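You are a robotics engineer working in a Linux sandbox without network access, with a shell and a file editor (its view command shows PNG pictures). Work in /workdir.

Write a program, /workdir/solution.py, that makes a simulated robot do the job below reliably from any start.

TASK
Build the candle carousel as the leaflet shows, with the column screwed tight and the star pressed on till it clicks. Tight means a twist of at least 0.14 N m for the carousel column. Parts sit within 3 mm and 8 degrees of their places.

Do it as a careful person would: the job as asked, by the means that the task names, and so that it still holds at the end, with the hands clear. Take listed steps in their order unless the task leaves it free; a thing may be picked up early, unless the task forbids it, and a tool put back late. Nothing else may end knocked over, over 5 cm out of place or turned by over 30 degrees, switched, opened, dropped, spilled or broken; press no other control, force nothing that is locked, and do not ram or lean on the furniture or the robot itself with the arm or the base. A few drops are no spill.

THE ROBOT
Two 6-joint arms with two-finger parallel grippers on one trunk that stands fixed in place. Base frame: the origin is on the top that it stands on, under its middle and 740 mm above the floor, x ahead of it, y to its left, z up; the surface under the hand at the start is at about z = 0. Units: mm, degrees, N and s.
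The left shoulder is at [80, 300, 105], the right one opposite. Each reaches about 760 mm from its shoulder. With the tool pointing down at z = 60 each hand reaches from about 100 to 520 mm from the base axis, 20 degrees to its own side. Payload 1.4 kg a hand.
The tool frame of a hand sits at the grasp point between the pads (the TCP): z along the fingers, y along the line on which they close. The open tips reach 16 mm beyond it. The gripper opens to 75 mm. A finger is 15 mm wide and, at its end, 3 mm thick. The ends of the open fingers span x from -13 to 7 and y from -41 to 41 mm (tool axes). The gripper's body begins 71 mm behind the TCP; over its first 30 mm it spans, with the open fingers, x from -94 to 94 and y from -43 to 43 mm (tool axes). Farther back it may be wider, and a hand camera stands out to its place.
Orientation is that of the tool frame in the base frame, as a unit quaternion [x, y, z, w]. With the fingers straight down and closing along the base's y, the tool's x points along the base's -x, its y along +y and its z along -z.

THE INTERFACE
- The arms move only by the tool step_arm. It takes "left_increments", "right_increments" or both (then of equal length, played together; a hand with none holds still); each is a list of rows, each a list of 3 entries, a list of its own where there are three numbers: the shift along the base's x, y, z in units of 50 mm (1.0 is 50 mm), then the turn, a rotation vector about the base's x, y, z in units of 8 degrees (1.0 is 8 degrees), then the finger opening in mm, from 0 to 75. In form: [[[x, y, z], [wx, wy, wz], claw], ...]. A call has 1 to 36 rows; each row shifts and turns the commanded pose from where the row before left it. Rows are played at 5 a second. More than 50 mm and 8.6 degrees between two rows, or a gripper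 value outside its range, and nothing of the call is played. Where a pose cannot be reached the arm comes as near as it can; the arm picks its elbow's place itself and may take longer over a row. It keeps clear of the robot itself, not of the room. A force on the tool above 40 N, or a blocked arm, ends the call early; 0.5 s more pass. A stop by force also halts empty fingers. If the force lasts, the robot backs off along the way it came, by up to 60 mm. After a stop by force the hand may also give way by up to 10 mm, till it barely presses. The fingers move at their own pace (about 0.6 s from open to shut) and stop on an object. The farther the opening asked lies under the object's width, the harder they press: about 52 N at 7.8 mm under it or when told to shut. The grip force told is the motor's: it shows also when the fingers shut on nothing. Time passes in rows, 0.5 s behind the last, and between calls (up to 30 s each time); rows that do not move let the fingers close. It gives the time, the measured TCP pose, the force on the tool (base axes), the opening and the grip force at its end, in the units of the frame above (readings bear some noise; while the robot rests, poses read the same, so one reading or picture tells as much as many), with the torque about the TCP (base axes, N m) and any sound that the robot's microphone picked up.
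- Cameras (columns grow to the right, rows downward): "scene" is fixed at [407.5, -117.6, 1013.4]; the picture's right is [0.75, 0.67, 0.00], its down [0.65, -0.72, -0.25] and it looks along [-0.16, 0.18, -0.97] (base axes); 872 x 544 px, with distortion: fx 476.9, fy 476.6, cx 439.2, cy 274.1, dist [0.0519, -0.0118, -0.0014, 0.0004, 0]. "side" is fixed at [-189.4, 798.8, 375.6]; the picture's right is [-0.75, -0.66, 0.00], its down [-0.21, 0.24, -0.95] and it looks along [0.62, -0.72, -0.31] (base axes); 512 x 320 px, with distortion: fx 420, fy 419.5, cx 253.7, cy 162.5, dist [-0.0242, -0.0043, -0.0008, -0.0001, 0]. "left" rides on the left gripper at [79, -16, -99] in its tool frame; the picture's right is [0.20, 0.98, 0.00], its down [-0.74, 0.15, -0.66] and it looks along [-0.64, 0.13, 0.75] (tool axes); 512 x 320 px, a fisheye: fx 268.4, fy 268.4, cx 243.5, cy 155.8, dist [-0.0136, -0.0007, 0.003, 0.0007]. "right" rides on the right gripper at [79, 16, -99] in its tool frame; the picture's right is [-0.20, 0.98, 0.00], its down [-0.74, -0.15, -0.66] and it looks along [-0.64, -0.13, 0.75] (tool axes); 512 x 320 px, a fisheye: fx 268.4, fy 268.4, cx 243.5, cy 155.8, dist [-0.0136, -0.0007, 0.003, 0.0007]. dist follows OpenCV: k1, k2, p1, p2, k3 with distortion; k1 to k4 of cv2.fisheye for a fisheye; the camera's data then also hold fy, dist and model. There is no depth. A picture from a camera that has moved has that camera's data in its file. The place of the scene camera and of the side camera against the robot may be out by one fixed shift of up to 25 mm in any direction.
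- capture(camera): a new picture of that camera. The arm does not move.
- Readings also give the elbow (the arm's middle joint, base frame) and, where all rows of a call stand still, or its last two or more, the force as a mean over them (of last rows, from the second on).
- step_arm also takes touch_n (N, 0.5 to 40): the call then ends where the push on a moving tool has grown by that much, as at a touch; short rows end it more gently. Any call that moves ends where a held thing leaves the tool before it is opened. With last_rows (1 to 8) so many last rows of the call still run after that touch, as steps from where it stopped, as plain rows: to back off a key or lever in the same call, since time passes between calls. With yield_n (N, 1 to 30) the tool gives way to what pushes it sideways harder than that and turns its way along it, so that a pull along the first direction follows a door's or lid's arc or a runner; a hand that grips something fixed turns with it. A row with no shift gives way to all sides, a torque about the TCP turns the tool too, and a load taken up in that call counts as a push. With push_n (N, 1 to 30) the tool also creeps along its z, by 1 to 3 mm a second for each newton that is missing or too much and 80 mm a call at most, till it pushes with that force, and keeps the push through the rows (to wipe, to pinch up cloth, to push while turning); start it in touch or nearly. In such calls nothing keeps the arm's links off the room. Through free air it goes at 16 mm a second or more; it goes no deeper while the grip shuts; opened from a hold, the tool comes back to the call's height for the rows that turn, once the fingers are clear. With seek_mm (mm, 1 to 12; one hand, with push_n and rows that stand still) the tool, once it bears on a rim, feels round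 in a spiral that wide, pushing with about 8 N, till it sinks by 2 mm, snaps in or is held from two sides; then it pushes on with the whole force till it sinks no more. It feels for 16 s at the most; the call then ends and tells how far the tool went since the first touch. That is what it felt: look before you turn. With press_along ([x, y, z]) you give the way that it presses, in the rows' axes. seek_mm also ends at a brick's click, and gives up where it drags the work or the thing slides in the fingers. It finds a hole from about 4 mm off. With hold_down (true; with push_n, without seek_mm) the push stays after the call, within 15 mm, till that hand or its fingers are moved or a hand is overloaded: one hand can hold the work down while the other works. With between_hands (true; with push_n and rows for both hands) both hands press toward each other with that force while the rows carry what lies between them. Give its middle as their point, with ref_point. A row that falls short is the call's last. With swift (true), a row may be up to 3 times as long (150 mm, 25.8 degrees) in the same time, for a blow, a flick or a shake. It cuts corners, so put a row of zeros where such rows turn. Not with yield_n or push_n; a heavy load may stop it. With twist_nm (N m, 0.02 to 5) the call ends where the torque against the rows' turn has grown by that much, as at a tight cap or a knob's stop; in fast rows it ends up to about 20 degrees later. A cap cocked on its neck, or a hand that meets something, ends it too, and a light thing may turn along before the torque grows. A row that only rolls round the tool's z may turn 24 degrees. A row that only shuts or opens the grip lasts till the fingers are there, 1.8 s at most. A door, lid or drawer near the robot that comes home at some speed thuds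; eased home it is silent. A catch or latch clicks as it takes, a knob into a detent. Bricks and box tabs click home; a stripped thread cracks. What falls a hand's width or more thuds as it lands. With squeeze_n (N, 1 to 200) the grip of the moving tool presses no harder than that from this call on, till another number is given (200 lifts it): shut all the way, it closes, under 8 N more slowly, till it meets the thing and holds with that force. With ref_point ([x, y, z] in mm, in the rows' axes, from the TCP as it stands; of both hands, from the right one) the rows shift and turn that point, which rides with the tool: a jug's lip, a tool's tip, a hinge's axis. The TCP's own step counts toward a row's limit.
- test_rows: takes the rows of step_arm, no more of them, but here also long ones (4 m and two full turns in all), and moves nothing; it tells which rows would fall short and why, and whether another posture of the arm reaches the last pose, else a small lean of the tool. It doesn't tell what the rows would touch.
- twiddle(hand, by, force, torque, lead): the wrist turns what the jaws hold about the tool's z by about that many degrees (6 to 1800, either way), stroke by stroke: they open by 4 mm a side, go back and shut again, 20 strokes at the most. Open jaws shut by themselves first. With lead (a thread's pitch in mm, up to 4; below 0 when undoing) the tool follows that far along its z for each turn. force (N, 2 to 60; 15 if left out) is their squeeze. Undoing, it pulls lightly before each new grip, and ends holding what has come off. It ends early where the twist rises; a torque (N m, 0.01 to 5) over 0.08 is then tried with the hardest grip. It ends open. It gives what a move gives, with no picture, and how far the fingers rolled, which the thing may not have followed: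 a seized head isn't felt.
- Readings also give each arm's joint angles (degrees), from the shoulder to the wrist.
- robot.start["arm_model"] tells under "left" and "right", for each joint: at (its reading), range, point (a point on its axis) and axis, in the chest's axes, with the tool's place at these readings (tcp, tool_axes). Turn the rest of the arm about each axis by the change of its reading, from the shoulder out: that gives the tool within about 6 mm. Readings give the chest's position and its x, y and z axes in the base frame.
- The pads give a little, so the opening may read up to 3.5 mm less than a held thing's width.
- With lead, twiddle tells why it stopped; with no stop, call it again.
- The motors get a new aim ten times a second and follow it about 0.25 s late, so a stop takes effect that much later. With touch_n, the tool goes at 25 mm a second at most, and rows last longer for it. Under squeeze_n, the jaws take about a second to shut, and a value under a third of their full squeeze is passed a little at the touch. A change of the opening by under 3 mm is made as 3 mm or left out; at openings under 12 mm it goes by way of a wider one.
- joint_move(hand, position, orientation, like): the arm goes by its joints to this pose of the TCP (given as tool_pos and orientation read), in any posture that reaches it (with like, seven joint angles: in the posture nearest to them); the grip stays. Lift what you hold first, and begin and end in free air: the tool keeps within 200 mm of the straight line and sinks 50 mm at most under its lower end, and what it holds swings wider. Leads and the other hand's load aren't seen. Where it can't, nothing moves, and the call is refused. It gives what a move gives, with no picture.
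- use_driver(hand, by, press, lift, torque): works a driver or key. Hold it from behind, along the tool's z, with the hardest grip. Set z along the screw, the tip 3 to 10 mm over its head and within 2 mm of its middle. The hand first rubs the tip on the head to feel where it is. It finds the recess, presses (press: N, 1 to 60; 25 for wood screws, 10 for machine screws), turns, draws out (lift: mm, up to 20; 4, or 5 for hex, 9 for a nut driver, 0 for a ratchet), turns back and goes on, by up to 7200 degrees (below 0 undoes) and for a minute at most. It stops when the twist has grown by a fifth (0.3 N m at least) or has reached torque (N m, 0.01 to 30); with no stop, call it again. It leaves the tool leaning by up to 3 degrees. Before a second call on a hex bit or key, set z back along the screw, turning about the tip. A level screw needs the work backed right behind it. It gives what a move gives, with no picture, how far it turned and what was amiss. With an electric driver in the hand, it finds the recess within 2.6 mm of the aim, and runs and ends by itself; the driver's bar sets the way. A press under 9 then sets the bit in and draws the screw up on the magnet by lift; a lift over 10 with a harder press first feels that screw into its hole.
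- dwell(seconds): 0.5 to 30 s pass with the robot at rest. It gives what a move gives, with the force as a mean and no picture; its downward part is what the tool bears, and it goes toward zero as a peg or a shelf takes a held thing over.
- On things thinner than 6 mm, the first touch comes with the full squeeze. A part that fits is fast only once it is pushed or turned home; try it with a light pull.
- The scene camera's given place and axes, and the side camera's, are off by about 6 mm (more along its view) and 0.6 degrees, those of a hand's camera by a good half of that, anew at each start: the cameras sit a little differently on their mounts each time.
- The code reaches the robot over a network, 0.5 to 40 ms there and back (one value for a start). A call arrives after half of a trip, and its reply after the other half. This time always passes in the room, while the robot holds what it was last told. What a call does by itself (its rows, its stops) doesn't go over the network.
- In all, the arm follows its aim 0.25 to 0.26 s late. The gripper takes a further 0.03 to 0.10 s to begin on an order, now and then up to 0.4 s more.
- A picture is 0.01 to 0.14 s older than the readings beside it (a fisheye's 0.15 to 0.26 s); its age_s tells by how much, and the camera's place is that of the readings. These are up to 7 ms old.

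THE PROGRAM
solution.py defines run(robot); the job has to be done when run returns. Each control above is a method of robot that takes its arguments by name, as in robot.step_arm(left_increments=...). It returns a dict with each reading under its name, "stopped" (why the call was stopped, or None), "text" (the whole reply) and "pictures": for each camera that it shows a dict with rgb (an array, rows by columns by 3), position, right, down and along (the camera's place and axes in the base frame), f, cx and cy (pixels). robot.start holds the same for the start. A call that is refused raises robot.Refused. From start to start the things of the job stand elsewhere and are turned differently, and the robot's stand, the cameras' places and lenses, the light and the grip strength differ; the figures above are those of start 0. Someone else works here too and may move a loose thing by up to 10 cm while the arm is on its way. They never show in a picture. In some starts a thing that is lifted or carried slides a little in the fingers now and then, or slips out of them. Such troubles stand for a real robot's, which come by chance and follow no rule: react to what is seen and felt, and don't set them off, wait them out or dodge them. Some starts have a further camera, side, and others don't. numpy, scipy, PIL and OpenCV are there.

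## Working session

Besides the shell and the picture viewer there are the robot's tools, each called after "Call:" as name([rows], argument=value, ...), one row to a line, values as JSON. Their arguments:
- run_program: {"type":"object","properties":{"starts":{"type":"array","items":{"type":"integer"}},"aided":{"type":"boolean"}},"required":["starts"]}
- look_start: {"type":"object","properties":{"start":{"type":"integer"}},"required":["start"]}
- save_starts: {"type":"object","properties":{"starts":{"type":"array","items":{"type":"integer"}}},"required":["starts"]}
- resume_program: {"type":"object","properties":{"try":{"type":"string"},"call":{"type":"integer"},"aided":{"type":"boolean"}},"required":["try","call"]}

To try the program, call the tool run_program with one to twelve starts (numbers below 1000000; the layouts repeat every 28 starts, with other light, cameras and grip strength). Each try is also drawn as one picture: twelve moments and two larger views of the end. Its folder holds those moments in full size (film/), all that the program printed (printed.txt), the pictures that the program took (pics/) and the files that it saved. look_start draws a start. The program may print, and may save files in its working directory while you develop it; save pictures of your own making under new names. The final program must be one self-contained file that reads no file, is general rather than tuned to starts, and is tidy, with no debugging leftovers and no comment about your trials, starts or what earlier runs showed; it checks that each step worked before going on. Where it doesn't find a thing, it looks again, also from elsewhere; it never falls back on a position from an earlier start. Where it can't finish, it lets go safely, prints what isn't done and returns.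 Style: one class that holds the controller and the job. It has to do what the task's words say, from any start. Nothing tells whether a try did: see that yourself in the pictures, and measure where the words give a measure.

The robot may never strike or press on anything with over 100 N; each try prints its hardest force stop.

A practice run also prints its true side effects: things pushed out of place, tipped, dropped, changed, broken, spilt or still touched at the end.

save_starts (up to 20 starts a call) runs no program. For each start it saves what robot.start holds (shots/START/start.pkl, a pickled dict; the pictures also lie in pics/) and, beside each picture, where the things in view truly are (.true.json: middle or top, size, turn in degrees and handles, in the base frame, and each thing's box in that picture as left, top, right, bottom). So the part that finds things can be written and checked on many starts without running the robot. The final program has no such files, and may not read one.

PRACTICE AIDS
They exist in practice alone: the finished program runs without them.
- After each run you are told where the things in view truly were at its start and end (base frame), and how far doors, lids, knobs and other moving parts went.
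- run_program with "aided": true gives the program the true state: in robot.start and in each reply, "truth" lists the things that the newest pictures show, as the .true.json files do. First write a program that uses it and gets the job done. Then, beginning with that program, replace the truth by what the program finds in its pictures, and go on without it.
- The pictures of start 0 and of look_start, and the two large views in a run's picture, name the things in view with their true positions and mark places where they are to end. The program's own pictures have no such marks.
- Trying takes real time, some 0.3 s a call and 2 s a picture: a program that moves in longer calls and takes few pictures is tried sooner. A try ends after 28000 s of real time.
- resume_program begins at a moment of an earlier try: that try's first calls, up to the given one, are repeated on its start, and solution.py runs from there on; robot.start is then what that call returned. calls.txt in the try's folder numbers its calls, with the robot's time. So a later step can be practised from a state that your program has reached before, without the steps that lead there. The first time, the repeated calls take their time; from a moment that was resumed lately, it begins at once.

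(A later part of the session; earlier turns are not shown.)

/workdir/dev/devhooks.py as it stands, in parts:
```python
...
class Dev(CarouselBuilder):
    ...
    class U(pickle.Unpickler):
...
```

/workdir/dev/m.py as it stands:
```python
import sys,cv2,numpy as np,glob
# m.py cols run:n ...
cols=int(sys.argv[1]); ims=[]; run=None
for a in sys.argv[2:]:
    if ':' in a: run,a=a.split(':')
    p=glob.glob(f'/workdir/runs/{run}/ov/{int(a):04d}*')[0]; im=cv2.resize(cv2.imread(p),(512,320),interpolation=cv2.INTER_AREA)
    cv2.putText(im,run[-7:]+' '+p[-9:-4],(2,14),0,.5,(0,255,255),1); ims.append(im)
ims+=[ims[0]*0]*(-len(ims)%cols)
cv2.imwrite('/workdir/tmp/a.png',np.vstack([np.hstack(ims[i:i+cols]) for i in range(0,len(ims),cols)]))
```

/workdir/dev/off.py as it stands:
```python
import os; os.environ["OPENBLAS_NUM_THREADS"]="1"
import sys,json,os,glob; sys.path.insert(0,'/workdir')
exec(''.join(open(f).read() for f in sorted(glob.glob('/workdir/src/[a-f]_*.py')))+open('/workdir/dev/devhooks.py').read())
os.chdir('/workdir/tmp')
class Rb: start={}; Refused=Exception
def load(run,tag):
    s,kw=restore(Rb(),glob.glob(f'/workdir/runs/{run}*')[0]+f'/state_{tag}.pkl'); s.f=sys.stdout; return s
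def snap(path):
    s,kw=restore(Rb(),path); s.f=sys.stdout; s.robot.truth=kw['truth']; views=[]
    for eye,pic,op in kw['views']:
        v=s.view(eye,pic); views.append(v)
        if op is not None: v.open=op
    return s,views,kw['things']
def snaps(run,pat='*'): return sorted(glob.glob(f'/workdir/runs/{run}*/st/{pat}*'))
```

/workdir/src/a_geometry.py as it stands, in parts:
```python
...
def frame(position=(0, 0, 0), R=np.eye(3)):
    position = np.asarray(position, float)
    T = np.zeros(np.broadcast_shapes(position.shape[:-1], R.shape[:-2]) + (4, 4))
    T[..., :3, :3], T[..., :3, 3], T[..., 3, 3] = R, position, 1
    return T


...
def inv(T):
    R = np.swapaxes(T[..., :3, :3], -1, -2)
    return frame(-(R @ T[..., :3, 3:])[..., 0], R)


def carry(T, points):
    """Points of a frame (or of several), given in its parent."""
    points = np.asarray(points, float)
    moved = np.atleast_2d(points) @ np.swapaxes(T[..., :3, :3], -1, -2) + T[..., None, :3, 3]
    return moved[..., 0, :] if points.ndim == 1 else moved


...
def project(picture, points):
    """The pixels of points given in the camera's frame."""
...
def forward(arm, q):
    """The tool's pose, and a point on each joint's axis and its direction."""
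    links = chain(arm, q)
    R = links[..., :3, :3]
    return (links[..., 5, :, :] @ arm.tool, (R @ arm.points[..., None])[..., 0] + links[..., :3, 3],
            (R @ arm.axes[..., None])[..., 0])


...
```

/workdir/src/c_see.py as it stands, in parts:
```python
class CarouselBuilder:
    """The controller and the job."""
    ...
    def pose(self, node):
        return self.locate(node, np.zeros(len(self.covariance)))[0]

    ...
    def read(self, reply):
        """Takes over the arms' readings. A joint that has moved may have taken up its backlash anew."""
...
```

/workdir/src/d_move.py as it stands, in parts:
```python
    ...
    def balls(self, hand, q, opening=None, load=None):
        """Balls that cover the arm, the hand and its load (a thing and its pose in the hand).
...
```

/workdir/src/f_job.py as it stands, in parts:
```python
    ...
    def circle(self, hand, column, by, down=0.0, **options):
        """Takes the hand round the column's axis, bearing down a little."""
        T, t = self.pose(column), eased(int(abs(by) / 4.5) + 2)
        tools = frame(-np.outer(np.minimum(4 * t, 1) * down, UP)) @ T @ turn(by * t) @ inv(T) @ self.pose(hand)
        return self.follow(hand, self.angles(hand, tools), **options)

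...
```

Call:
run_program(starts=[21,23,26,27,63,64,43,44], aided=true)

```text
start 21: the program ran to its end; ended at 1742 s after 956 calls; force stops 0; side effects: none; picture: runs/037_start21/film.png
truly, at the start (base frame, mm): carousel dish middle [340.0, 0.0, 21.0], turned -90.0 degrees; short red candle middle [270.0, 316.0, 51.0], turned -90.0 degrees; short red candle middle [270.0, 272.0, 51.0], turned -90.0 degrees; short red candle middle [270.0, 228.0, 51.0], turned -90.0 degrees; short red candle middle [270.0, 184.0, 51.0], turned -90.0 degrees; bell yoke middle [191.0, -237.0, 23.0], turned -87.0 degrees; chime bell middle [286.0, -238.0, 20.0], turned -139.0 degrees; chime bell middle [290.0, -408.0, 18.0], turned 18.0 degrees; carousel collar middle [388.0, 131.0, 19.0], turned -154.0 degrees; vane wheel middle [456.0, -324.0, 20.0], turned -106.0 degrees; carousel column middle [430.0, -145.0, 97.0], turned -90.0 degrees; top star middle [422.0, 172.0, 15.0], turned -166.0 degrees; candle rack middle [270.0, 250.0, 18.0], turned -90.0 degrees; carousel leaflet middle [592.0, 220.0, 133.0], turned -91.0 degrees; blue prep board middle [340.0, 0.0, 4.0], turned -90.0 degrees
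truly, at the end (base frame, mm): carousel dish middle [341.0, 0.0, 21.0], turned -91.0 degrees; short red candle middle [298.0, 44.0, 54.0], turned -166.0 degrees; short red candle middle [385.0, 43.0, 54.0], turned -43.0 degrees; short red candle middle [297.0, -44.0, 54.0], turned -121.0 degrees; short red candle middle [384.0, -45.0, 54.0], turned -151.0 degrees; bell yoke middle [341.0, 0.0, 137.0], turned -89.0 degrees; chime bell middle [342.0, -50.0, 141.0], turned -93.0 degrees; chime bell middle [341.0, 51.0, 141.0], turned 157.0 degrees; carousel collar middle [341.0, 0.0, 153.0], turned -59.0 degrees; vane wheel middle [341.0, 0.0, 176.0], turned -46.0 degrees; carousel column middle [341.0, 0.0, 111.0], turned -90.0 degrees; top star middle [341.0, 0.0, 215.0], turned 89.0 degrees; candle rack middle [266.0, 253.0, 18.0], turned -92.0 degrees; carousel leaflet middle [592.0, 220.0, 133.0], turned -91.0 degrees
candle: the right hand was held up: the held thing left the tool
candle: no grip brings the candle to its place
bell: the left hand was held up: the held thing left the tool
wheel: the right hand was held up: the held thing left the tool
star: something is in the way of the right hand
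The carousel is built.

start 23: the program ran to its end; ended at 1705 s after 974 calls; force stops 0; side effects: none; picture: runs/037_start23/film.png
truly, at the start (base frame, mm): carousel dish middle [333.0, 0.0, 21.0], turned -90.0 degrees; short red candle middle [265.0, 316.0, 51.0], turned -90.0 degrees; short red candle middle [265.0, 272.0, 51.0], turned -90.0 degrees; short red candle middle [265.0, 228.0, 51.0], turned -90.0 degrees; short red candle middle [264.0, 184.0, 51.0], turned -90.0 degrees; bell yoke middle [221.0, -172.0, 23.0], turned 150.0 degrees; chime bell middle [298.0, -310.0, 20.0], turned 21.0 degrees; chime bell middle [234.0, -383.0, 20.0], turned -110.0 degrees; carousel collar middle [427.0, 356.0, 19.0], turned -135.0 degrees; vane wheel middle [469.0, -307.0, 20.0], turned 155.0 degrees; carousel column middle [423.0, -145.0, 97.0], turned -90.0 degrees; top star middle [414.0, 134.0, 15.0], turned 116.0 degrees; candle rack middle [265.0, 250.0, 18.0], turned -90.0 degrees; carousel leaflet middle [598.0, 174.0, 133.0], turned -92.0 degrees; blue prep board middle [333.0, 0.0, 4.0], turned -90.0 degrees
truly, at the end (base frame, mm): carousel dish middle [334.0, -1.0, 21.0], turned -91.0 degrees; short red candle middle [291.0, 44.0, 54.0], turned 143.0 degrees; short red candle middle [378.0, 42.0, 54.0], turned -98.0 degrees; short red candle middle [289.0, -44.0, 54.0], turned -105.0 degrees; short red candle middle [377.0, -45.0, 54.0], turned -100.0 degrees; bell yoke middle [334.0, 0.0, 137.0], turned 87.0 degrees; chime bell middle [336.0, 49.0, 141.0], turned 52.0 degrees; chime bell middle [331.0, -50.0, 141.0], turned -101.0 degrees; carousel collar middle [334.0, -1.0, 153.0], turned 163.0 degrees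; vane wheel middle [334.0, -1.0, 176.0], turned 134.0 degrees; carousel column middle [334.0, -1.0, 111.0], turned -90.0 degrees; top star middle [334.0, -1.0, 215.0], turned 90.0 degrees; candle rack middle [288.0, 232.0, 18.0], turned -83.0 degrees; carousel leaflet middle [598.0, 174.0, 133.0], turned -92.0 degrees
candle: the right hand was held up: the held thing left the tool
candle 3: the left hand was held up: the held thing left the tool
candle 3: something is in the way of the left hand
candle 3: the candle 3 is not where it was
candle 3: something is in the way of the right hand
wheel: the right hand was held up: the held thing left the tool
The carousel is built.

start 26: the program ran to its end; ended at 2284 s after 1081 calls; force stops 0; side effects: none; picture: runs/037_start26/film.png
truly, at the start (base frame, mm): carousel dish middle [313.0, 114.0, 21.0], turned -167.0 degrees; short red candle middle [256.0, 396.0, 51.0], turned -90.0 degrees; short red candle middle [256.0, 352.0, 51.0], turned -90.0 degrees; short red candle middle [256.0, 308.0, 51.0], turned -90.0 degrees; short red candle middle [256.0, 264.0, 51.0], turned -90.0 degrees; bell yoke middle [299.0, -284.0, 23.0], turned 103.0 degrees; chime bell middle [240.0, -298.0, 20.0], turned -76.0 degrees; chime bell middle [295.0, -62.0, 20.0], turned -70.0 degrees; carousel collar middle [358.0, 388.0, 19.0], turned -78.0 degrees; vane wheel middle [471.0, -227.0, 20.0], turned -113.0 degrees; carousel column middle [414.0, -65.0, 97.0], turned -90.0 degrees; top star middle [358.0, 476.0, 15.0], turned 85.0 degrees; candle rack middle [256.0, 330.0, 18.0], turned -90.0 degrees; carousel leaflet middle [588.0, 300.0, 133.0], turned -90.0 degrees; blue prep board middle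 [325.0, 80.0, 4.0], turned -90.0 degrees; grey prep board middle [205.0, 100.0, -231.0], turned -90.0 degrees
truly, at the end (base frame, mm): carousel dish middle [313.0, 114.0, 21.0], turned -168.0 degrees; short red candle middle [261.0, 148.0, 54.0], turned -85.0 degrees; short red candle middle [346.0, 166.0, 54.0], turned -73.0 degrees; short red candle middle [279.0, 62.0, 54.0], turned -109.0 degrees; short red candle middle [365.0, 80.0, 54.0], turned -102.0 degrees; bell yoke middle [313.0, 114.0, 137.0], turned 100.0 degrees; chime bell middle [322.0, 65.0, 141.0], turned -68.0 degrees; chime bell middle [304.0, 164.0, 141.0], turned -42.0 degrees; carousel collar middle [313.0, 114.0, 153.0], turned -145.0 degrees; vane wheel middle [313.0, 114.0, 176.0], turned -78.0 degrees; carousel column middle [313.0, 114.0, 111.0], turned -65.0 degrees; top star middle [487.0, 266.0, 14.0], turned 14.0 degrees; candle rack middle [255.0, 328.0, 18.0], turned -90.0 degrees; blue prep board middle [325.0, 80.0, 4.0], turned -90.0 degrees; carousel leaflet middle [588.0, 300.0, 133.0], turned -90.0 degrees
candle: the right hand was held up: the held thing left the tool
candle: the candle is not where it was
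candle 3: the left hand was held up: the held thing left the tool
yoke: the left hand was held up: the held thing left the tool
collar: the left hand was held up: the held thing left the tool
wheel: the right hand was held up: stopped in row 10 (right hand): the held thing left the tool; the commanded pose is now the measured one
wheel: something is in the way of the left hand
wheel: the right hand was held up: the held thing left the tool
star: the left hand was held up: the held thing left the tool
star: no grip brings the star to its place
star: no grip brings the star to its place
star: the star can't be found
star: no grip brings the star to its place
star: enough
star: enough
star: enough
star: enough
The carousel is built.

start 27: the program ran to its end; ended at 1562 s after 880 calls; force stops 0; side effects: none; picture: runs/037_start27/film.png
truly, at the start (base frame, mm): carousel dish middle [314.0, 33.0, 21.0], turned -64.0 degrees; short red candle middle [259.0, 327.0, 51.0], turned -90.0 degrees; short red candle middle [259.0, 283.0, 51.0], turned -90.0 degrees; short red candle middle [258.0, 239.0, 51.0], turned -90.0 degrees; short red candle middle [258.0, 195.0, 51.0], turned -90.0 degrees; bell yoke middle [249.0, -153.0, 23.0], turned 149.0 degrees; chime bell middle [347.0, -186.0, 20.0], turned -82.0 degrees; chime bell middle [341.0, -306.0, 20.0], turned -150.0 degrees; carousel collar middle [363.0, 288.0, 19.0], turned -101.0 degrees; vane wheel middle [459.0, -250.0, 20.0], turned 164.0 degrees; carousel column middle [415.0, -136.0, 97.0], turned -90.0 degrees; top star middle [448.0, 299.0, 15.0], turned -105.0 degrees; candle rack middle [259.0, 261.0, 18.0], turned -90.0 degrees; carousel leaflet middle [588.0, 200.0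, 133.0], turned -90.0 degrees; blue prep board middle [326.0, 10.0, 4.0], turned -90.0 degrees
truly, at the end (base frame, mm): carousel dish middle [314.0, 34.0, 21.0], turned -64.0 degrees; short red candle middle [255.0, 55.0, 54.0], turned 123.0 degrees; short red candle middle [334.0, 93.0, 54.0], turned -19.0 degrees; short red candle middle [293.0, -24.0, 54.0], turned -109.0 degrees; short red candle middle [373.0, 14.0, 54.0], turned -80.0 degrees; bell yoke middle [314.0, 34.0, 137.0], turned -155.0 degrees; chime bell middle [269.0, 13.0, 141.0], turned -58.0 degrees; chime bell middle [359.0, 55.0, 141.0], turned -137.0 degrees; carousel collar middle [314.0, 35.0, 153.0], turned -136.0 degrees; vane wheel middle [314.0, 34.0, 176.0], turned -110.0 degrees; carousel column middle [314.0, 34.0, 111.0], turned -85.0 degrees; top star middle [314.0, 34.0, 215.0], turned 25.0 degrees; candle rack middle [258.0, 261.0, 18.0], turned -90.0 degrees
column: the left hand was held up: the held thing left the tool
bell: the right hand was held up: the held thing left the tool
wheel: the right hand was held up: the held thing left the tool
star: the left hand was held up: the held thing left the tool
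The carousel is built.

start 63: the program ran to its end; ended at 1584 s after 870 calls; force stops 0; side effects: none; picture: runs/037_start63/film.png
truly, at the start (base frame, mm): carousel dish middle [290.0, -50.0, 21.0], turned -90.0 degrees; short red candle middle [220.0, 266.0, 51.0], turned -90.0 degrees; short red candle middle [220.0, 222.0, 51.0], turned -90.0 degrees; short red candle middle [220.0, 178.0, 51.0], turned -90.0 degrees; short red candle middle [220.0, 134.0, 51.0], turned -90.0 degrees; bell yoke middle [274.0, -264.0, 23.0], turned 143.0 degrees; chime bell middle [149.0, -429.0, 20.0], turned -53.0 degrees; chime bell middle [130.0, -167.0, 17.0], turned 147.0 degrees; carousel collar middle [309.0, 324.0, 19.0], turned 37.0 degrees; vane wheel middle [315.0, -436.0, 20.0], turned 152.0 degrees; carousel column middle [380.0, -195.0, 97.0], turned -90.0 degrees; top star middle [302.0, 154.0, 15.0], turned -14.0 degrees; carousel leaflet middle [553.0, 143.0, 133.0], turned -91.0 degrees; candle rack middle [220.0, 200.0, 18.0], turned -90.0 degrees; blue prep board middle [290.0, -50.0, 4.0], turned -90.0 degrees
truly, at the end (base frame, mm): carousel dish middle [290.0, -50.0, 21.0], turned -90.0 degrees; short red candle middle [247.0, -6.0, 54.0], turned -153.0 degrees; short red candle middle [334.0, -7.0, 54.0], turned -29.0 degrees; short red candle middle [246.0, -94.0, 54.0], turned -122.0 degrees; short red candle middle [334.0, -95.0, 54.0], turned -110.0 degrees; bell yoke middle [291.0, -50.0, 137.0], turned -90.0 degrees; chime bell middle [290.0, -100.0, 141.0], turned -22.0 degrees; chime bell middle [291.0, 0.0, 141.0], turned 86.0 degrees; carousel collar middle [291.0, -51.0, 153.0], turned -101.0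 degrees; vane wheel middle [290.0, -50.0, 176.0], turned -136.0 degrees; carousel column middle [290.0, -50.0, 111.0], turned -93.0 degrees; top star middle [290.0, -50.0, 215.0], turned 90.0 degrees; candle rack middle [220.0, 200.0, 18.0], turned -90.0 degrees; blue prep board middle [290.0, -50.0, 4.0], turned -90.0 degrees; carousel leaflet middle [553.0, 143.0, 133.0], turned -91.0 degrees
candle: the right hand was held up: the held thing left the tool
yoke: the left hand was held up: stopped in row 9 (left hand): the held thing left the tool; the commanded pose is now the measured one
yoke: the right hand was held up: the held thing left the tool
bell 2: the left hand was held up: the held thing left the tool
collar: the right hand was held up: the held thing left the tool
The carousel is built.

start 64: the program ran to its end; ended at 1763 s after 901 calls; force stops 0; side effects: none; picture: runs/037_start64/film.png
truly, at the start (base frame, mm): carousel dish middle [311.0, -28.0, 21.0], turned -13.0 degrees; short red candle middle [220.0, 266.0, 51.0], turned -90.0 degrees; short red candle middle [220.0, 222.0, 51.0], turned -90.0 degrees; short red candle middle [220.0, 178.0, 51.0], turned -90.0 degrees; short red candle middle [220.0, 134.0, 51.0], turned -90.0 degrees; bell yoke middle [250.0, -194.0, 23.0], turned -169.0 degrees; chime bell middle [172.0, -463.0, 17.0], turned -160.0 degrees; chime bell middle [208.0, -266.0, 20.0], turned 110.0 degrees; carousel collar middle [289.0, 297.0, 19.0], turned -139.0 degrees; vane wheel middle [399.0, -400.0, 20.0], turned 75.0 degrees; carousel column middle [380.0, -195.0, 97.0], turned -90.0 degrees; top star middle [359.0, 177.0, 15.0], turned 7.0 degrees; candle rack middle [220.0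, 200.0, 18.0], turned -90.0 degrees; carousel leaflet middle [548.0, 95.0, 133.0], turned -91.0 degrees; blue prep board middle [290.0, -50.0, 4.0], turned -90.0 degrees
truly, at the end (base frame, mm): carousel dish middle [312.0, -28.0, 21.0], turned -14.0 degrees; short red candle middle [280.0, 25.0, 54.0], turned -153.0 degrees; short red candle middle [259.0, -60.0, 54.0], turned -120.0 degrees; short red candle middle [365.0, 4.0, 54.0], turned -57.0 degrees; short red candle middle [344.0, -81.0, 54.0], turned -120.0 degrees; bell yoke middle [311.0, -28.0, 137.0], turned -106.0 degrees; chime bell middle [298.0, -76.0, 141.0], turned -33.0 degrees; chime bell middle [366.0, -27.0, 28.0], turned 50.0 degrees; carousel collar middle [312.0, -28.0, 153.0], turned 168.0 degrees; vane wheel middle [312.0, -29.0, 176.0], turned 170.0 degrees; carousel column middle [312.0, -28.0, 111.0], turned -73.0 degrees; top star middle [312.0, -28.0, 215.0], turned 76.0 degrees; candle rack middle [221.0, 198.0, 18.0], turned -91.0 degrees; blue prep board middle [290.0, -50.0, 4.0], turned -90.0 degrees
bell 2: the left hand was held up: the held thing left the tool
bell 2: no grip brings the bell 2 to its place
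bell 2: no grip brings the bell 2 to its place
bell 2: no grip brings the bell 2 to its place
bell 2: no grip brings the bell 2 to its place
bell 2: enough
bell 2: enough
bell 2: enough
bell 2: enough
collar: the collar is not where it was
collar: the left hand was held up: the held thing left the tool
star: the left hand was held up: the held thing left the tool
The carousel is built.

start 43: the program ran to its end; ended at 1652 s after 895 calls; force stops 0; side effects: none; picture: runs/037_start43/film.png
truly, at the start (base frame, mm): carousel dish middle [336.0, 108.0, 21.0], turned -90.0 degrees; short red candle middle [266.0, 423.0, 51.0], turned -90.0 degrees; short red candle middle [266.0, 379.0, 51.0], turned -90.0 degrees; short red candle middle [266.0, 335.0, 51.0], turned -90.0 degrees; short red candle middle [266.0, 291.0, 51.0], turned -90.0 degrees; bell yoke middle [291.0, -79.0, 23.0], turned 76.0 degrees; chime bell middle [193.0, -110.0, 20.0], turned 57.0 degrees; chime bell middle [235.0, -289.0, 20.0], turned 124.0 degrees; carousel collar middle [352.0, 287.0, 19.0], turned 80.0 degrees; vane wheel middle [483.0, -166.0, 20.0], turned -102.0 degrees; carousel column middle [427.0, -37.0, 97.0], turned -90.0 degrees; top star middle [355.0, 344.0, 15.0], turned -28.0 degrees; candle rack middle [266.0, 357.0, 18.0], turned -90.0 degrees; carousel leaflet middle [600.0, 235.0, 133.0], turned -90.0 degrees; blue prep board middle [336.0, 108.0, 4.0], turned -90.0 degrees
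truly, at the end (base frame, mm): carousel dish middle [337.0, 108.0, 21.0], turned -89.0 degrees; short red candle middle [292.0, 151.0, 54.0], turned -4.0 degrees; short red candle middle [293.0, 63.0, 54.0], turned -180.0 degrees; short red candle middle [380.0, 152.0, 54.0], turned -89.0 degrees; short red candle middle [381.0, 64.0, 54.0], turned -107.0 degrees; bell yoke middle [337.0, 108.0, 137.0], turned 91.0 degrees; chime bell middle [337.0, 57.0, 141.0], turned 133.0 degrees; chime bell middle [336.0, 158.0, 141.0], turned 169.0 degrees; carousel collar middle [337.0, 108.0, 153.0], turned 87.0 degrees; vane wheel middle [337.0, 107.0, 176.0], turned -44.0 degrees; carousel column middle [337.0, 108.0, 111.0], turned -49.0 degrees; top star middle [337.0, 108.0, 215.0], turned 91.0 degrees; candle rack middle [266.0, 359.0, 18.0], turned -89.0 degrees; blue prep board middle [337.0, 107.0, 4.0], turned -90.0 degrees
column: the right hand was held up: the held thing left the tool
candle: out of the right hand's reach
candle 4: the left hand was held up: the held thing left the tool
star: the left hand was held up: the held thing left the tool
star: something is in the way of the right hand
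star: out of the left hand's reach
The carousel is built.

start 44: the program ran to its end; ended at 1509 s after 863 calls; force stops 0; side effects: none; picture: runs/037_start44/film.png
truly, at the start (base frame, mm): carousel dish middle [340.0, 100.0, 21.0], turned -90.0 degrees; short red candle middle [270.0, 416.0, 51.0], turned -90.0 degrees; short red candle middle [270.0, 372.0, 51.0], turned -90.0 degrees; short red candle middle [270.0, 328.0, 51.0], turned -90.0 degrees; short red candle middle [270.0, 284.0, 51.0], turned -90.0 degrees; bell yoke middle [309.0, -116.0, 23.0], turned -89.0 degrees; chime bell middle [202.0, -200.0, 20.0], turned 5.0 degrees; chime bell middle [329.0, -264.0, 20.0], turned 75.0 degrees; carousel collar middle [442.0, 457.0, 19.0], turned -68.0 degrees; vane wheel middle [447.0, -191.0, 20.0], turned 114.0 degrees; carousel column middle [430.0, -45.0, 97.0], turned -90.0 degrees; top star middle [372.0, 311.0, 15.0], turned 40.0 degrees; candle rack middle [270.0, 350.0, 18.0], turned -90.0 degrees; carousel leaflet middle [599.0, 311.0, 133.0], turned -90.0 degrees; blue prep board middle [340.0, 100.0, 4.0], turned -90.0 degrees; grey prep board middle [205.0, 100.0, -231.0], turned -90.0 degrees
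truly, at the end (base frame, mm): carousel dish middle [341.0, 99.0, 21.0], turned -91.0 degrees; short red candle middle [298.0, 144.0, 54.0], turned -165.0 degrees; short red candle middle [297.0, 56.0, 54.0], turned -155.0 degrees; short red candle middle [385.0, 143.0, 54.0], turned -48.0 degrees; short red candle middle [384.0, 55.0, 54.0], turned -108.0 degrees; bell yoke middle [341.0, 99.0, 137.0], turned -91.0 degrees; chime bell middle [342.0, 149.0, 141.0], turned 49.0 degrees; chime bell middle [340.0, 49.0, 141.0], turned 54.0 degrees; carousel collar middle [341.0, 99.0, 153.0], turned -127.0 degrees; vane wheel middle [341.0, 100.0, 176.0], turned 134.0 degrees; carousel column middle [341.0, 99.0, 111.0], turned -89.0 degrees; top star middle [341.0, 99.0, 215.0], turned 90.0 degrees; candle rack middle [294.0, 319.0, 18.0], turned -88.0 degrees; blue prep board middle [340.0, 100.0, 4.0], turned -90.0 degrees; carousel leaflet middle [599.0, 311.0, 133.0], turned -90.0 degrees
column: the right hand was held up: the held thing left the tool
candle 2: the left hand was held up: the held thing left the tool
candle 3: the left hand was held up: the held thing left the tool
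yoke: the left hand was held up: the held thing left the tool
bell: the left hand was held up: the held thing left the tool
The carousel is built.
```

```bash
cd /workdir; for r in runs/037_*; do echo == $r; grep 'DROP\|!!\|GIVEUP' $r/log.txt | cut -c1-170 | grep -v "held up: the held thing\|enough"; done; cat lg.sh
```

```text
== runs/037_start21
   0     1  DROPS {'candle': 18, 'wheel': 19, 'bell': 6}
 256    87    DROP candle [418. 133. 238.] seat [168.  43. 222.]
 264   101   !! RuntimeError('no grip brings the candle to its place') 
 558   176    DROP bell [ 291. -232.   31.] seat [ -51. -187. -100.]
 734   223    DROP wheel [376. -59. 224.] seat [-65. -35.  60.]
 836   245    !! RuntimeError('something is in the way of the right hand') 
== runs/037_start23
   0     0  DROPS {'candle': 4, 'candle 3': 4, 'wheel': 18}
 219    82    DROP candle [256. 180.  26.] seat [220. 117.  10.]
 328   103    DROP candle 3 [262. 262.  31.] seat [230.  78.  16.]
 350   107    !! RuntimeError('something is in the way of the left hand') 
 361   109    !! RuntimeError('the candle 3 is not where it was') 
 458   150    !! RuntimeError('something is in the way of the right hand') 
 826   243    DROP wheel [335. -37. 237.] seat [-14. -36.  73.]
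== runs/037_start26
   0     0  DROPS {'candle': 9, 'candle 3': 14, 'wheel': 9, 'yoke': 12, 'star': 19, 'collar': 15}
 331   265    DROP candle [261. 259.  43.] seat [181. 104.  27.]
 345   271    !! RuntimeError('the candle is not where it was') 
 462   295    DROP candle 3 [292. 289.  68.] seat [137.  17.  52.]
 571   321    DROP yoke [ 319. -243.   63.] seat [-347.   57.  -59.]
 741   371    DROP collar [377. 247. 159.] seat [-17. 153.  17.]
 808   387    !! RuntimeError('the right hand was held up: stopped in row 10 (right hand): the held thing left the tool; the commanded pose is now the measured one') 
 830   392    !! RuntimeError('something is in the way of the left hand') 
 849   397    DROP wheel [ 455. -238.   11.] seat [  79. -369. -153.]
 925   414    DROP star [474. 197. 143.] seat [ 137. -127.  -51.]
 931   421   !! RuntimeError('no grip brings the star to its place') 
 976   500   !! RuntimeError('no grip brings the star to its place') 
1059   611    !! RuntimeError("the star can't be found") 
1069   619   !! RuntimeError('no grip brings the star to its place') 
1069   619  GIVEUP star [('star', [487.0, 266.0, 14.0], 14.0, 85)]
== runs/037_start27
   0     0  DROPS {'wheel': 6, 'star': 14, 'bell': 9, 'column': 8}
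  91    57    DROP column [ 406. -136.   28.] seat [  96. -165.    2.]
 508   140    DROP bell [ 333. -302.   38.] seat [  56. -313.  -92.]
 690   182    DROP wheel [ 447. -258.   34.] seat [   2. -320. -129.]
 761   198    DROP star [376. 201.  45.] seat [ -92. -157. -150.]
== runs/037_start43
   0     1  DROPS {'candle 4': 13, 'star': 14, 'column': 15}
  83    55    DROP column [317.  60. 121.] seat [-40. -24.  95.]
 236    89    !! RuntimeError("out of the right hand's reach") 
 364   114    DROP candle 4 [314. 328.  67.] seat [168.  75.  52.]
 704   208    DROP star [456. 300. 131.] seat [-121.  195.  -63.]
 752   223    !! RuntimeError('something is in the way of the right hand') 
 815   239    !! RuntimeError("out of the left hand's reach") 
== runs/037_start44
   0     1  DROPS {'candle 2': 4, 'candle 3': 2, 'yoke': 12, 'bell': 19, 'column': 4}
  81    57    DROP column [433. -46.  29.] seat [  77. -153.    3.]
 350   113    DROP candle 2 [269. 329.  31.] seat [190. 112.  15.]
 399   124    DROP candle 3 [282. 358.  23.] seat [302. -22.   8.]
 500   149    DROP yoke [324. -26. 117.] seat [-125.   16.   -5.]
 575   169    DROP bell [394.  19. 228.] seat [ 40. -44.  99.]
== runs/037_start63
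   0     1  DROPS {'candle': 16, 'yoke': 12, 'collar': 2, 'bell 2': 14}
 213    91    DROP candle [336. 101. 214.] seat [186.  62. 197.]
 453   154    !! RuntimeError('the left hand was held up: stopped in row 9 (left hand): the held thing left the tool; the commanded pose is now the measured one') 
 472   160    DROP yoke [ 261. -263.   24.] seat [ 14. 213. -99.]
 591   191    DROP bell 2 [ 161. -140.  115.] seat [-147. -109.  -10.]
 679   214    DROP collar [298. 327.  22.] seat [  15.  377. -121.]
== runs/037_start64
   0     1  DROPS {'star': 8, 'collar': 14, 'bell 2': 18}
 564   153    DROP bell 2 [306. -13. 238.] seat [-27. -23. 109.]
 620   190   !! RuntimeError('no grip brings the bell 2 to its place') 
 628   204   !! RuntimeError('no grip brings the bell 2 to its place') 
 638   218   !! RuntimeError('no grip brings the bell 2 to its place') 
 648   231   !! RuntimeError('no grip brings the bell 2 to its place') 
 648   231  GIVEUP bell 2 [('bell', [299.0, -77.0, 139.0], -34.0, 4), ('bell', [366.0, -27.0, 28.0], 50.0, 120)]
 667   236    !! RuntimeError('the collar is not where it was') 
 688   242    DROP collar [340. 142. 113.] seat [ 31. 168. -29.]
 799   269    DROP star [350. 200.  51.] seat [ 193.  125. -144.]
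#!/bin/bash
# lg.sh RUN : brief log
cd /workdir; grep -v -e ' trim ' -e ' look ' -e ' > ' -e '^    ' runs/$1*/log.txt | sed 's/\.0\([] ,]\)/\1/g; s/  */ /g' | cut -c1-${2:-150}
```

```bash
cd /workdir; show(){ awk -v a=$2 -v b=$3 '$1>=a && $1<=b' runs/037_start$1/log.txt | sed 's/\.0\([] ,]\)/\1/g; s/  */ /g' | cut -c1-210; }; echo == 21; show 21 815 840; echo == 23; show 23 328 362;  show 23 440 460; echo == 43; show 43 222 238; show 43 735 754; show 43 800 817
```

```text
== 21
 815 242 > release left hand
 818 242 look star:0.45/165 sur 2
 818 243 plan star right tilt 90 stop None
 818 243 > pick right hand star
 825 244 recover star True [0.57 0.56 0.57 0.57] 148 moved [0.4 0.2 0.5] [-1.6 -0.2 0.5]
 825 244 look star:0.57/148 yoke:0.30/10 sur 7
 827 245 look star:0.52/161 sur 4
 828 245 reply ['the right forearm leant on something, up to 5 N']
 829 245 reply ['the right forearm leant on something, up to 7 N']
 830 245 reply ['the right forearm leant on something, up to 12 N']
 831 245 reply ['the right forearm leant on something, up to 16 N']
 832 245 reply ['the right forearm leant on something, up to 10 N']
 833 245 reply ['the right forearm leant on something, up to 11 N']
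 834 245 reply ['the right forearm leant on something, up to 15 N']
 835 245 reply ['the right forearm leant on something, up to 13 N']
 836 245 reply ['the right forearm leant on something, up to 15 N']
 836 245 !! RuntimeError('something is in the way of the right hand') 
 836 245 > back_off
 836 245 > mount star
 836 245 > find star
 837 245 reply ['the right forearm leant on something, up to 12 N']
 840 245 look mat:0.73/339 candle 2:0.04/10 wheel:0.26/106 star:0.16/123 collar:0.32/8 sur 1
 840 248 hunt star right True [0.55 0.3 0.27 0.22 0.29] [ 277. -152. 15.] yaw -156 tilt 100 TRUE ([274, -158, 15], -157, 100)
 840 252 plan star right tilt 90 stop None
 840 252 > pick right hand star
== 23
 328 103 DROP candle 3 [262. 262. 31.] seat [230. 78. 16.]
 329 103 !! RuntimeError('the left hand was held up: the held thing left the tool') 
 329 104 > back_off
 329 104 > mount candle 3
 329 104 > come_over left hand
 332 104 look candle 3:0.60/83 rack:0.13/252 candle 4:0.00/7 sur 3
 336 105 look dish:0.58/2168 candle 3:0.45/122 rack:0.15/303 candle 4:0.00/7 sur 6
 336 105 offset [ 2.7 4.9 79.1] rot [-0.5 -0. -0. ] F [-0.6 -1.2 0.2] 
 338 105 > enter left hand
 340 106 recover candle 3 True [0.46 0.49 0.52 0.47] 150 moved [4.8 8.9 1.5] [ 9.1 -4.8 2. ]
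 340 107 look dish:0.61/1087 candle 3:0.47/123 rack:0.13/278 sur 6
 340 107 offset [ 3.6 3.5 37.9] rot [ 8.8 -3.8 0.3] F [ 2.1 -1.2 2.9] 
 350 107 !! RuntimeError('something is in the way of the left hand') 
 350 107 > back_off
 352 107 > put_down left hand
 355 108 look candle 3:0.21/84 sur 0 AMISS candle 3
 355 108 recover candle 3 True [0.48 0.46 0.51 0.4 ] 108 moved [ 9.1 18.8 -13. ] [14.5 -7. -4.2]
 358 108 > release left hand
 361 108 look candle 3:0.15/113 sur 1 AMISS candle 3
 361 109 recover candle 3 False [0.11 0.13 0.12 0.15] 118 moved [0. 0. 0.] [0. 0. 0.]
 361 109 !! RuntimeError('the candle 3 is not where it was') 
 361 109 > back_off
 361 109 > mount candle 3
 361 109 > find candle 3
 440 147 look candle 3:0.63/82 rack:0.16/351 column:0.26/321 sur 17
 444 148 look dish:0.56/2058 candle 3:0.55/135 rack:0.10/958 bell:0.27/39 sur 10
 444 148 offset [13.7 1.8 25.3] rot [ 0.8 -1.6 0. ] F [-0.5 0.5 -1.7] 
 446 148 > enter right hand
 448 149 recover candle 3 True [0.6 0.6 0.59 0.6 ] 136 moved [ 0.6 -0.2 0.2] [-0.3 -0.8 0.2]
 448 150 look dish:0.56/1008 candle 3:0.55/139 rack:0.07/669 sur 5
 448 150 offset [11.3 0.2 35.1] rot [-0. -3.1 -0. ] F [-1.2 -0.6 -0.6] 
 458 150 !! RuntimeError('something is in the way of the right hand') 
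 458 150 > back_off
 460 150 > put_down right hand
== 43
 224 86 look candle:0.49/71 sur 8
 224 87 plan candle right tilt 42 stop None
 224 87 > pick right hand candle
 230 88 recover candle True [0.7 0.7 0.7 0.7] 87 moved [-0. 0. 0.1] [0.4 1.1 0. ]
 230 88 look candle:0.68/87 candle 3:0.37/24 sur 3
 232 89 look candle:0.68/105 sur 2
 234 89 trim [-0.3 1.4 1. 0. -0.1 0.1] -> [-0.8 0. -0.8 -0.3 -0.1 -0. ] 1
 235 89 look candle:0.52/113 candle 3:0.29/13 sur 5
 236 89 grip candle gap 14.2 pad in part [-0.1 0. 53.6]
 236 89 > lift right hand
 236 89 !! RuntimeError("out of the right hand's reach") 
 236 89 > back_off
 236 89 > mount candle
 236 89 > come_over right hand
 741 222 recover star True [0.52 0.53 0.54 0.43] 162 moved [ 1.6 -0.5 -2.5] [-0.5 -1.3 0.8]
 741 223 look star:0.54/163 sur 4
 743 223 look star:0.61/175 sur 2
 744 223 reply ['the right forearm leant on something, up to 5 N']
 745 223 reply ['the right forearm leant on something, up to 5 N']
 746 223 reply ['the right forearm leant on something, up to 4 N']
 747 223 reply ['the right forearm leant on something, up to 7 N']
 748 223 reply ['the right forearm leant on something, up to 7 N']
 749 223 reply ['the right forearm leant on something, up to 6 N']
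 750 223 reply ['the right forearm leant on something, up to 7 N']
 751 223 reply ['the right forearm leant on something, up to 8 N']
 752 223 reply ['the right forearm leant on something, up to 9 N']
 752 223 !! RuntimeError('something is in the way of the right hand') 
 752 223 > back_off
 752 223 > mount star
 752 223 > find star
 753 223 reply ['the right forearm leant on something, up to 8 N']
 800 236 > enter left hand
 802 237 recover star True [0.67 0.66 0.67 0.62] 154 moved [-0.2 -0.8 0.7] [ 0.6 -1.7 -0.1]
 802 237 look column:0.44/71 star:0.67/154 wheel:0.22/655 sur 2
 802 237 offset [-0.6 0.4 14.4] rot [ 1. -1.9 -0.4] F [ 1.5 -0.4 -1.3] [('star', [337, 107, 232], 90, 2)]
 804 237 trim [-0.8 1.9 -1. -2. -1.3 0.2] -> [-0.2 0.9 0.5 -0.6 -0.7 -0.1] 2
 806 238 look column:0.53/52 star:0.52/149 wheel:0.22/608 sur 2
 806 238 offset [ 0.7 0.9 10.6] rot [0.1 0. 0.3] F [ 1. -0.2 0. ] [('star', [336, 110, 229], 90, 1)]
 806 238 trim [-0. 0.1 0.7 -0.7 -0.7 -0.1] -> 0
 811 238 look column:0.75/34 star:0.47/122 wheel:0.24/554 sur 8
 811 238 offset [-1.2 -0.6 1.2] rot [ 1.1 -1.9 0.3] F [-1.2 -1.2 4.3] [('star', [338, 108, 219], 90, 4)]
 811 238 > lower left hand
 814 239 look column:0.75/34 star:0.52/110 wheel:0.27/540 sur 5
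 814 239 offset [-0.5 0.5 2.2] rot [-0. 0.7 0.2] F [ 0. -0.2 -0.1] [('star', [337, 109, 220], 89, 3)]
 814 239 > release left hand column
 815 239 !! RuntimeError("out of the left hand's reach") 
 815 239 > back_off
 815 239 > mount star
 815 239 > find star
```

```bash
cd /workdir; grep -c leant runs/03[2-7]_*/log.txt | grep -v ':0'; grep -h 'reply' runs/03[4-7]_*/log.txt | sed 's/.*reply//; s/[0-9.]\+/N/g' | sort | uniq -c | sort -rn | head -20; awk '$1>=820 && $1<=840' runs/037_start21/moves.txt | cut -c1-150; cat > tmp/z5.py <<'E'
exec(open('/workdir/dev/off.py').read())
for run,c in (('037_start21','0827'),('037_start43','0743')):
    s,views,th=snap(snaps(run,c+'*observe')[0])
    h=s.right; print(h.q.round(1),s.pose(h).round(2), s.left.q.round())
    C,R=s.balls(h,h.q); print(np.c_[C[-13:],R[-13:]].round())
    print(forward(h.arm,h.q)[1].round())
    print(h.arm.limits)
E
python tmp/z5.py; python dev/m.py 2 037_start21:825 827 037_start43:741 743
```

```text
runs/037_start21/log.txt:10
runs/037_start43/log.txt:10
     23  ['heard: snap']
     20  ['the right forearm leant on something, up to N N']
     12  ['heard: thud']
      3  ['stopped in row N (left hand): the held thing left the tool']
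      2  ['stopped in row N (right hand): the held thing left the tool']
      1  ['right hand out of reach, approached as far as the arm can: row N (row N: the arm would meet the other arm; short by N mm and N degrees)']
820 l 29 want [-83.81 -83.62  40.43  16.54 -12.19 -23.8 ] miss [ 0.67 -0.42 -0.12  0.28  0.64  0.61] b [ 0.55 -0.32  0.6  -0.42  0.35  0.1 ] f [1.11 0
824 r 17 want [ 59.4   44.6   16.27  -4.37   9.38 -91.69] miss [ 0.07  0.31 -0.03 -0.1  -0.44  0.48] b [ 0.34 -0.19  0.31  0.01  0.4   0.14] f [0.49 0
826 r 5 want [-2.1   1.9   4.02 -5.7  -1.26 -2.21] miss [-0.19 -0.27  0.18 -0.06  0.21 -0.35] b [ 0.39  0.03  0.31 -0.06  0.05  0.49] f [0.48 0.65 0.5
828 r 5 want [ 0.05  1.63  1.53 -2.63 -0.14  0.21] miss [ 0.05 -0.84 -0.37 -0.68  0.09 -0.14] b [ 0.3  -0.08  0.38 -0.09  0.15  0.32] f [0.43 0.66 0.5
829 r 2 want [0.   1.86 0.   0.76 0.   0.41] miss [-0.04 -1.08 -0.37 -0.33  0.01 -0.19] b [ 0.3  -0.35  0.27 -0.31  0.15  0.32] f [0.43 0.69 0.56 0.52
830 r 2 want [0.   1.43 0.   0.71 0.   0.32] miss [ 0.   -1.15 -0.54  0.29 -0.   -0.02] b [ 0.28 -0.63  0.12 -0.43  0.15  0.24] f [0.43 0.71 0.56 0.59
831 r 2 want [ 0.    0.    1.75 -1.51  0.   -0.35] miss [-0.19 -0.31 -0.88 -0.23 -0.03  0.13] b [ 0.28 -0.91 -0.09 -0.35  0.15  0.23] f [0.43 0.74 0.5
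832 r 2 want [ 0.    1.08  0.    1.1  -0.32  0.  ] miss [ 0.02 -0.97 -0.15 -0.84  0.02 -0.  ] b [ 0.2  -1.03 -0.33 -0.4   0.14  0.27] f [0.43 0.74 0.5
833 r 2 want [0.   1.09 0.   1.01 0.   0.  ] miss [ 0.07 -1.04 -0.15 -0.56  0.    0.04] b [ 0.21 -1.28 -0.39 -0.59  0.15  0.27] f [0.43 0.75 0.58 0.62
834 r 2 want [0.   1.24 0.   0.71 0.32 0.  ] miss [-0.16 -1.05 -0.42  0.12  0.   -0.13] b [ 0.23 -1.52 -0.45 -0.7   0.15  0.28] f [0.43 0.76 0.58 0.66
835 r 2 want [ 0.    1.39  0.    0.33 -0.36  0.  ] miss [ 0.06 -1.3  -0.13 -0.15 -0.01 -0.18] b [ 0.17 -1.78 -0.62 -0.68  0.15  0.23] f [0.43 0.77 0.5
836 r 2 want [0.   1.42 0.   0.32 0.   0.35] miss [-0.17 -1.21 -0.17 -0.12 -0.02 -0.06] b [ 0.19 -1.8  -0.67 -0.71  0.15  0.16] f [0.43 0.78 0.58 0.66
838 r 21 want [ -2.6  -21.73   1.69   4.13  -0.52 119.99] miss [ 0.21  1.65  1.02  1.09 -0.36 -0.03] b [ 0.12 -1.89 -0.78 -0.72  0.14  0.14] f [0.43 0
[ 41.9   4.3 120.3  59.8  97.6 -93.8] [[   0.72   -0.69    0.07  296.11]
 [  -0.68   -0.72   -0.12 -163.36]
 [   0.13    0.04   -0.99   47.56]
 [   0.      0.      0.      1.  ]] [-14. -42. 100.  70.  91.   1.]
[[  56. -302.   64.   43.]
 [  70. -288.  105.   43.]
 [  73. -285.  158.   43.]
 [  76. -282.  211.   43.]
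 [  78. -279.  263.   43.]
 [  81. -276.  316.   43.]
 [  83. -273.  369.   43.]
 [ 118. -240.  351.   43.]
 [ 152. -208.  333.   43.]
 [ 186. -176.  315.   43.]
 [ 221. -144.  297.   43.]
 [ 255. -111.  279.   43.]
 [ 282.  -86.  203.   43.]]
[[  60. -300.   64.]
 [  75. -286.  105.]
 [  90. -273.  368.]
 [ 265. -116.  279.]
 [ 290.  -93.  202.]
 [ 262. -125.  170.]]
[[-148.  -88.    2.  -88.    2. -118.]
 [ 173.  118.  154.   88.  178.  118.]]
[ 59.5  17.5 102.8  61.4  96.3 -75.9] [[  0.71  -0.7    0.05 283.26]
 [ -0.69  -0.71  -0.12 -65.52]
 [  0.12   0.06  -0.99  48.49]
 [  0.     0.     0.     1.  ]] [-16. -42. 100.  70.  89.  -1.]
[[  66. -299.   62.   43.]
 [  76. -282.  103.   43.]
 [  84. -268.  153.   43.]
 [  93. -254.  203.   43.]
 [ 101. -240.  253.   43.]
 [ 109. -227.  304.   43.]
 [ 117. -213.  354.   43.]
 [ 143. -172.  339.   43.]
 [ 170. -131.  325.   43.]
 [ 196.  -91.  310.   43.]
 [ 222.  -50.  295.   43.]
 [ 248.  -10.  281.   43.]
 [ 267.   18.  204.   43.]]
[[  60. -300.   64.]
 [  70. -283.  105.]
 [ 110. -214.  357.]
 [ 233.   -6.  285.]
 [ 252.   26.  210.]
 [ 235.  -11.  176.]]
[[-148.  -88.    2.  -88.    2. -118.]
 [ 173.  118.  154.   88.  178.  118.]]
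```

View /workdir/tmp/a.png

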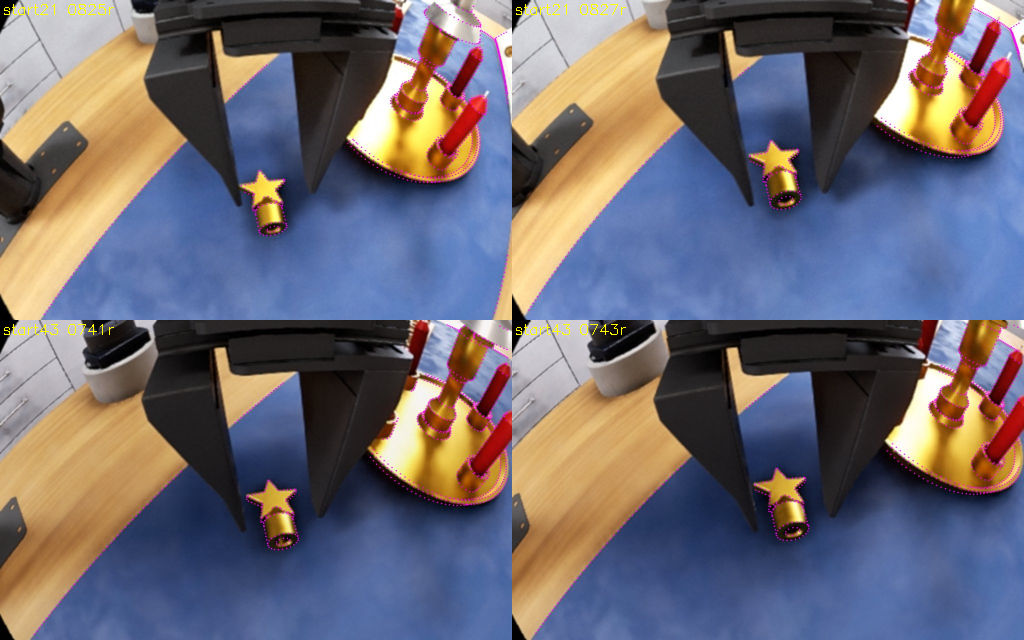

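```bash
cd /workdir; cat > tmp/z6.py <<'E'
exec(open('/workdir/dev/off.py').read())
ims=[]
for st in range(28):
    start=pickle.load(open(f'/workdir/shots/{st}/start.pkl','rb'))
    if 'side' not in start['pictures']: continue
    s=CarouselBuilder(Record(start=start)); pic=start['pictures']['side']
    cam=frame(pic['position'],np.transpose([pic['right'],pic['down'],pic['along']]))
    z=5; im=cv2.resize(pic['rgb'][:,:,::-1],None,fx=z,fy=z,interpolation=cv2.INTER_CUBIC)
    h=s.left; C,R=s.balls(h,h.q); L=carry(inv(cam),C); U=project(pic,L)
    for u,r,l in zip(U,R,L):
        if r>20: cv2.circle(im,(u*z).round().astype(int).tolist(),int(r*pic['f']/l[2]*z),(255,0,255),1)
    c=(U[-1]*z).astype(int); print(st,np.round(pic['position']),c)
    im=np.pad(im,((400,400),(400,400),(0,0))); ims.append(im[c[1]+400-330:c[1]+400+300,c[0]+400-330:c[0]+400+270])
    if len(ims)==6: break
cv2.imwrite('a.png',cv2.resize(np.vstack([np.hstack(ims[:3]),np.hstack(ims[3:])]),None,fx=.8,fy=.8,interpolation=cv2.INTER_AREA))
E
python tmp/z6.py
```

```text
0 [-189.  799.  376.] [810 381]
1 [-173.  724.  430.] [371 536]
2 [-314. 1138.  446.] [867 590]
3 [-290. -916. 1011.] [1275  139]
4 [ -77.  677. 1170.] [803 873]
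5 [-194. 1142.  576.] [845 590]
```

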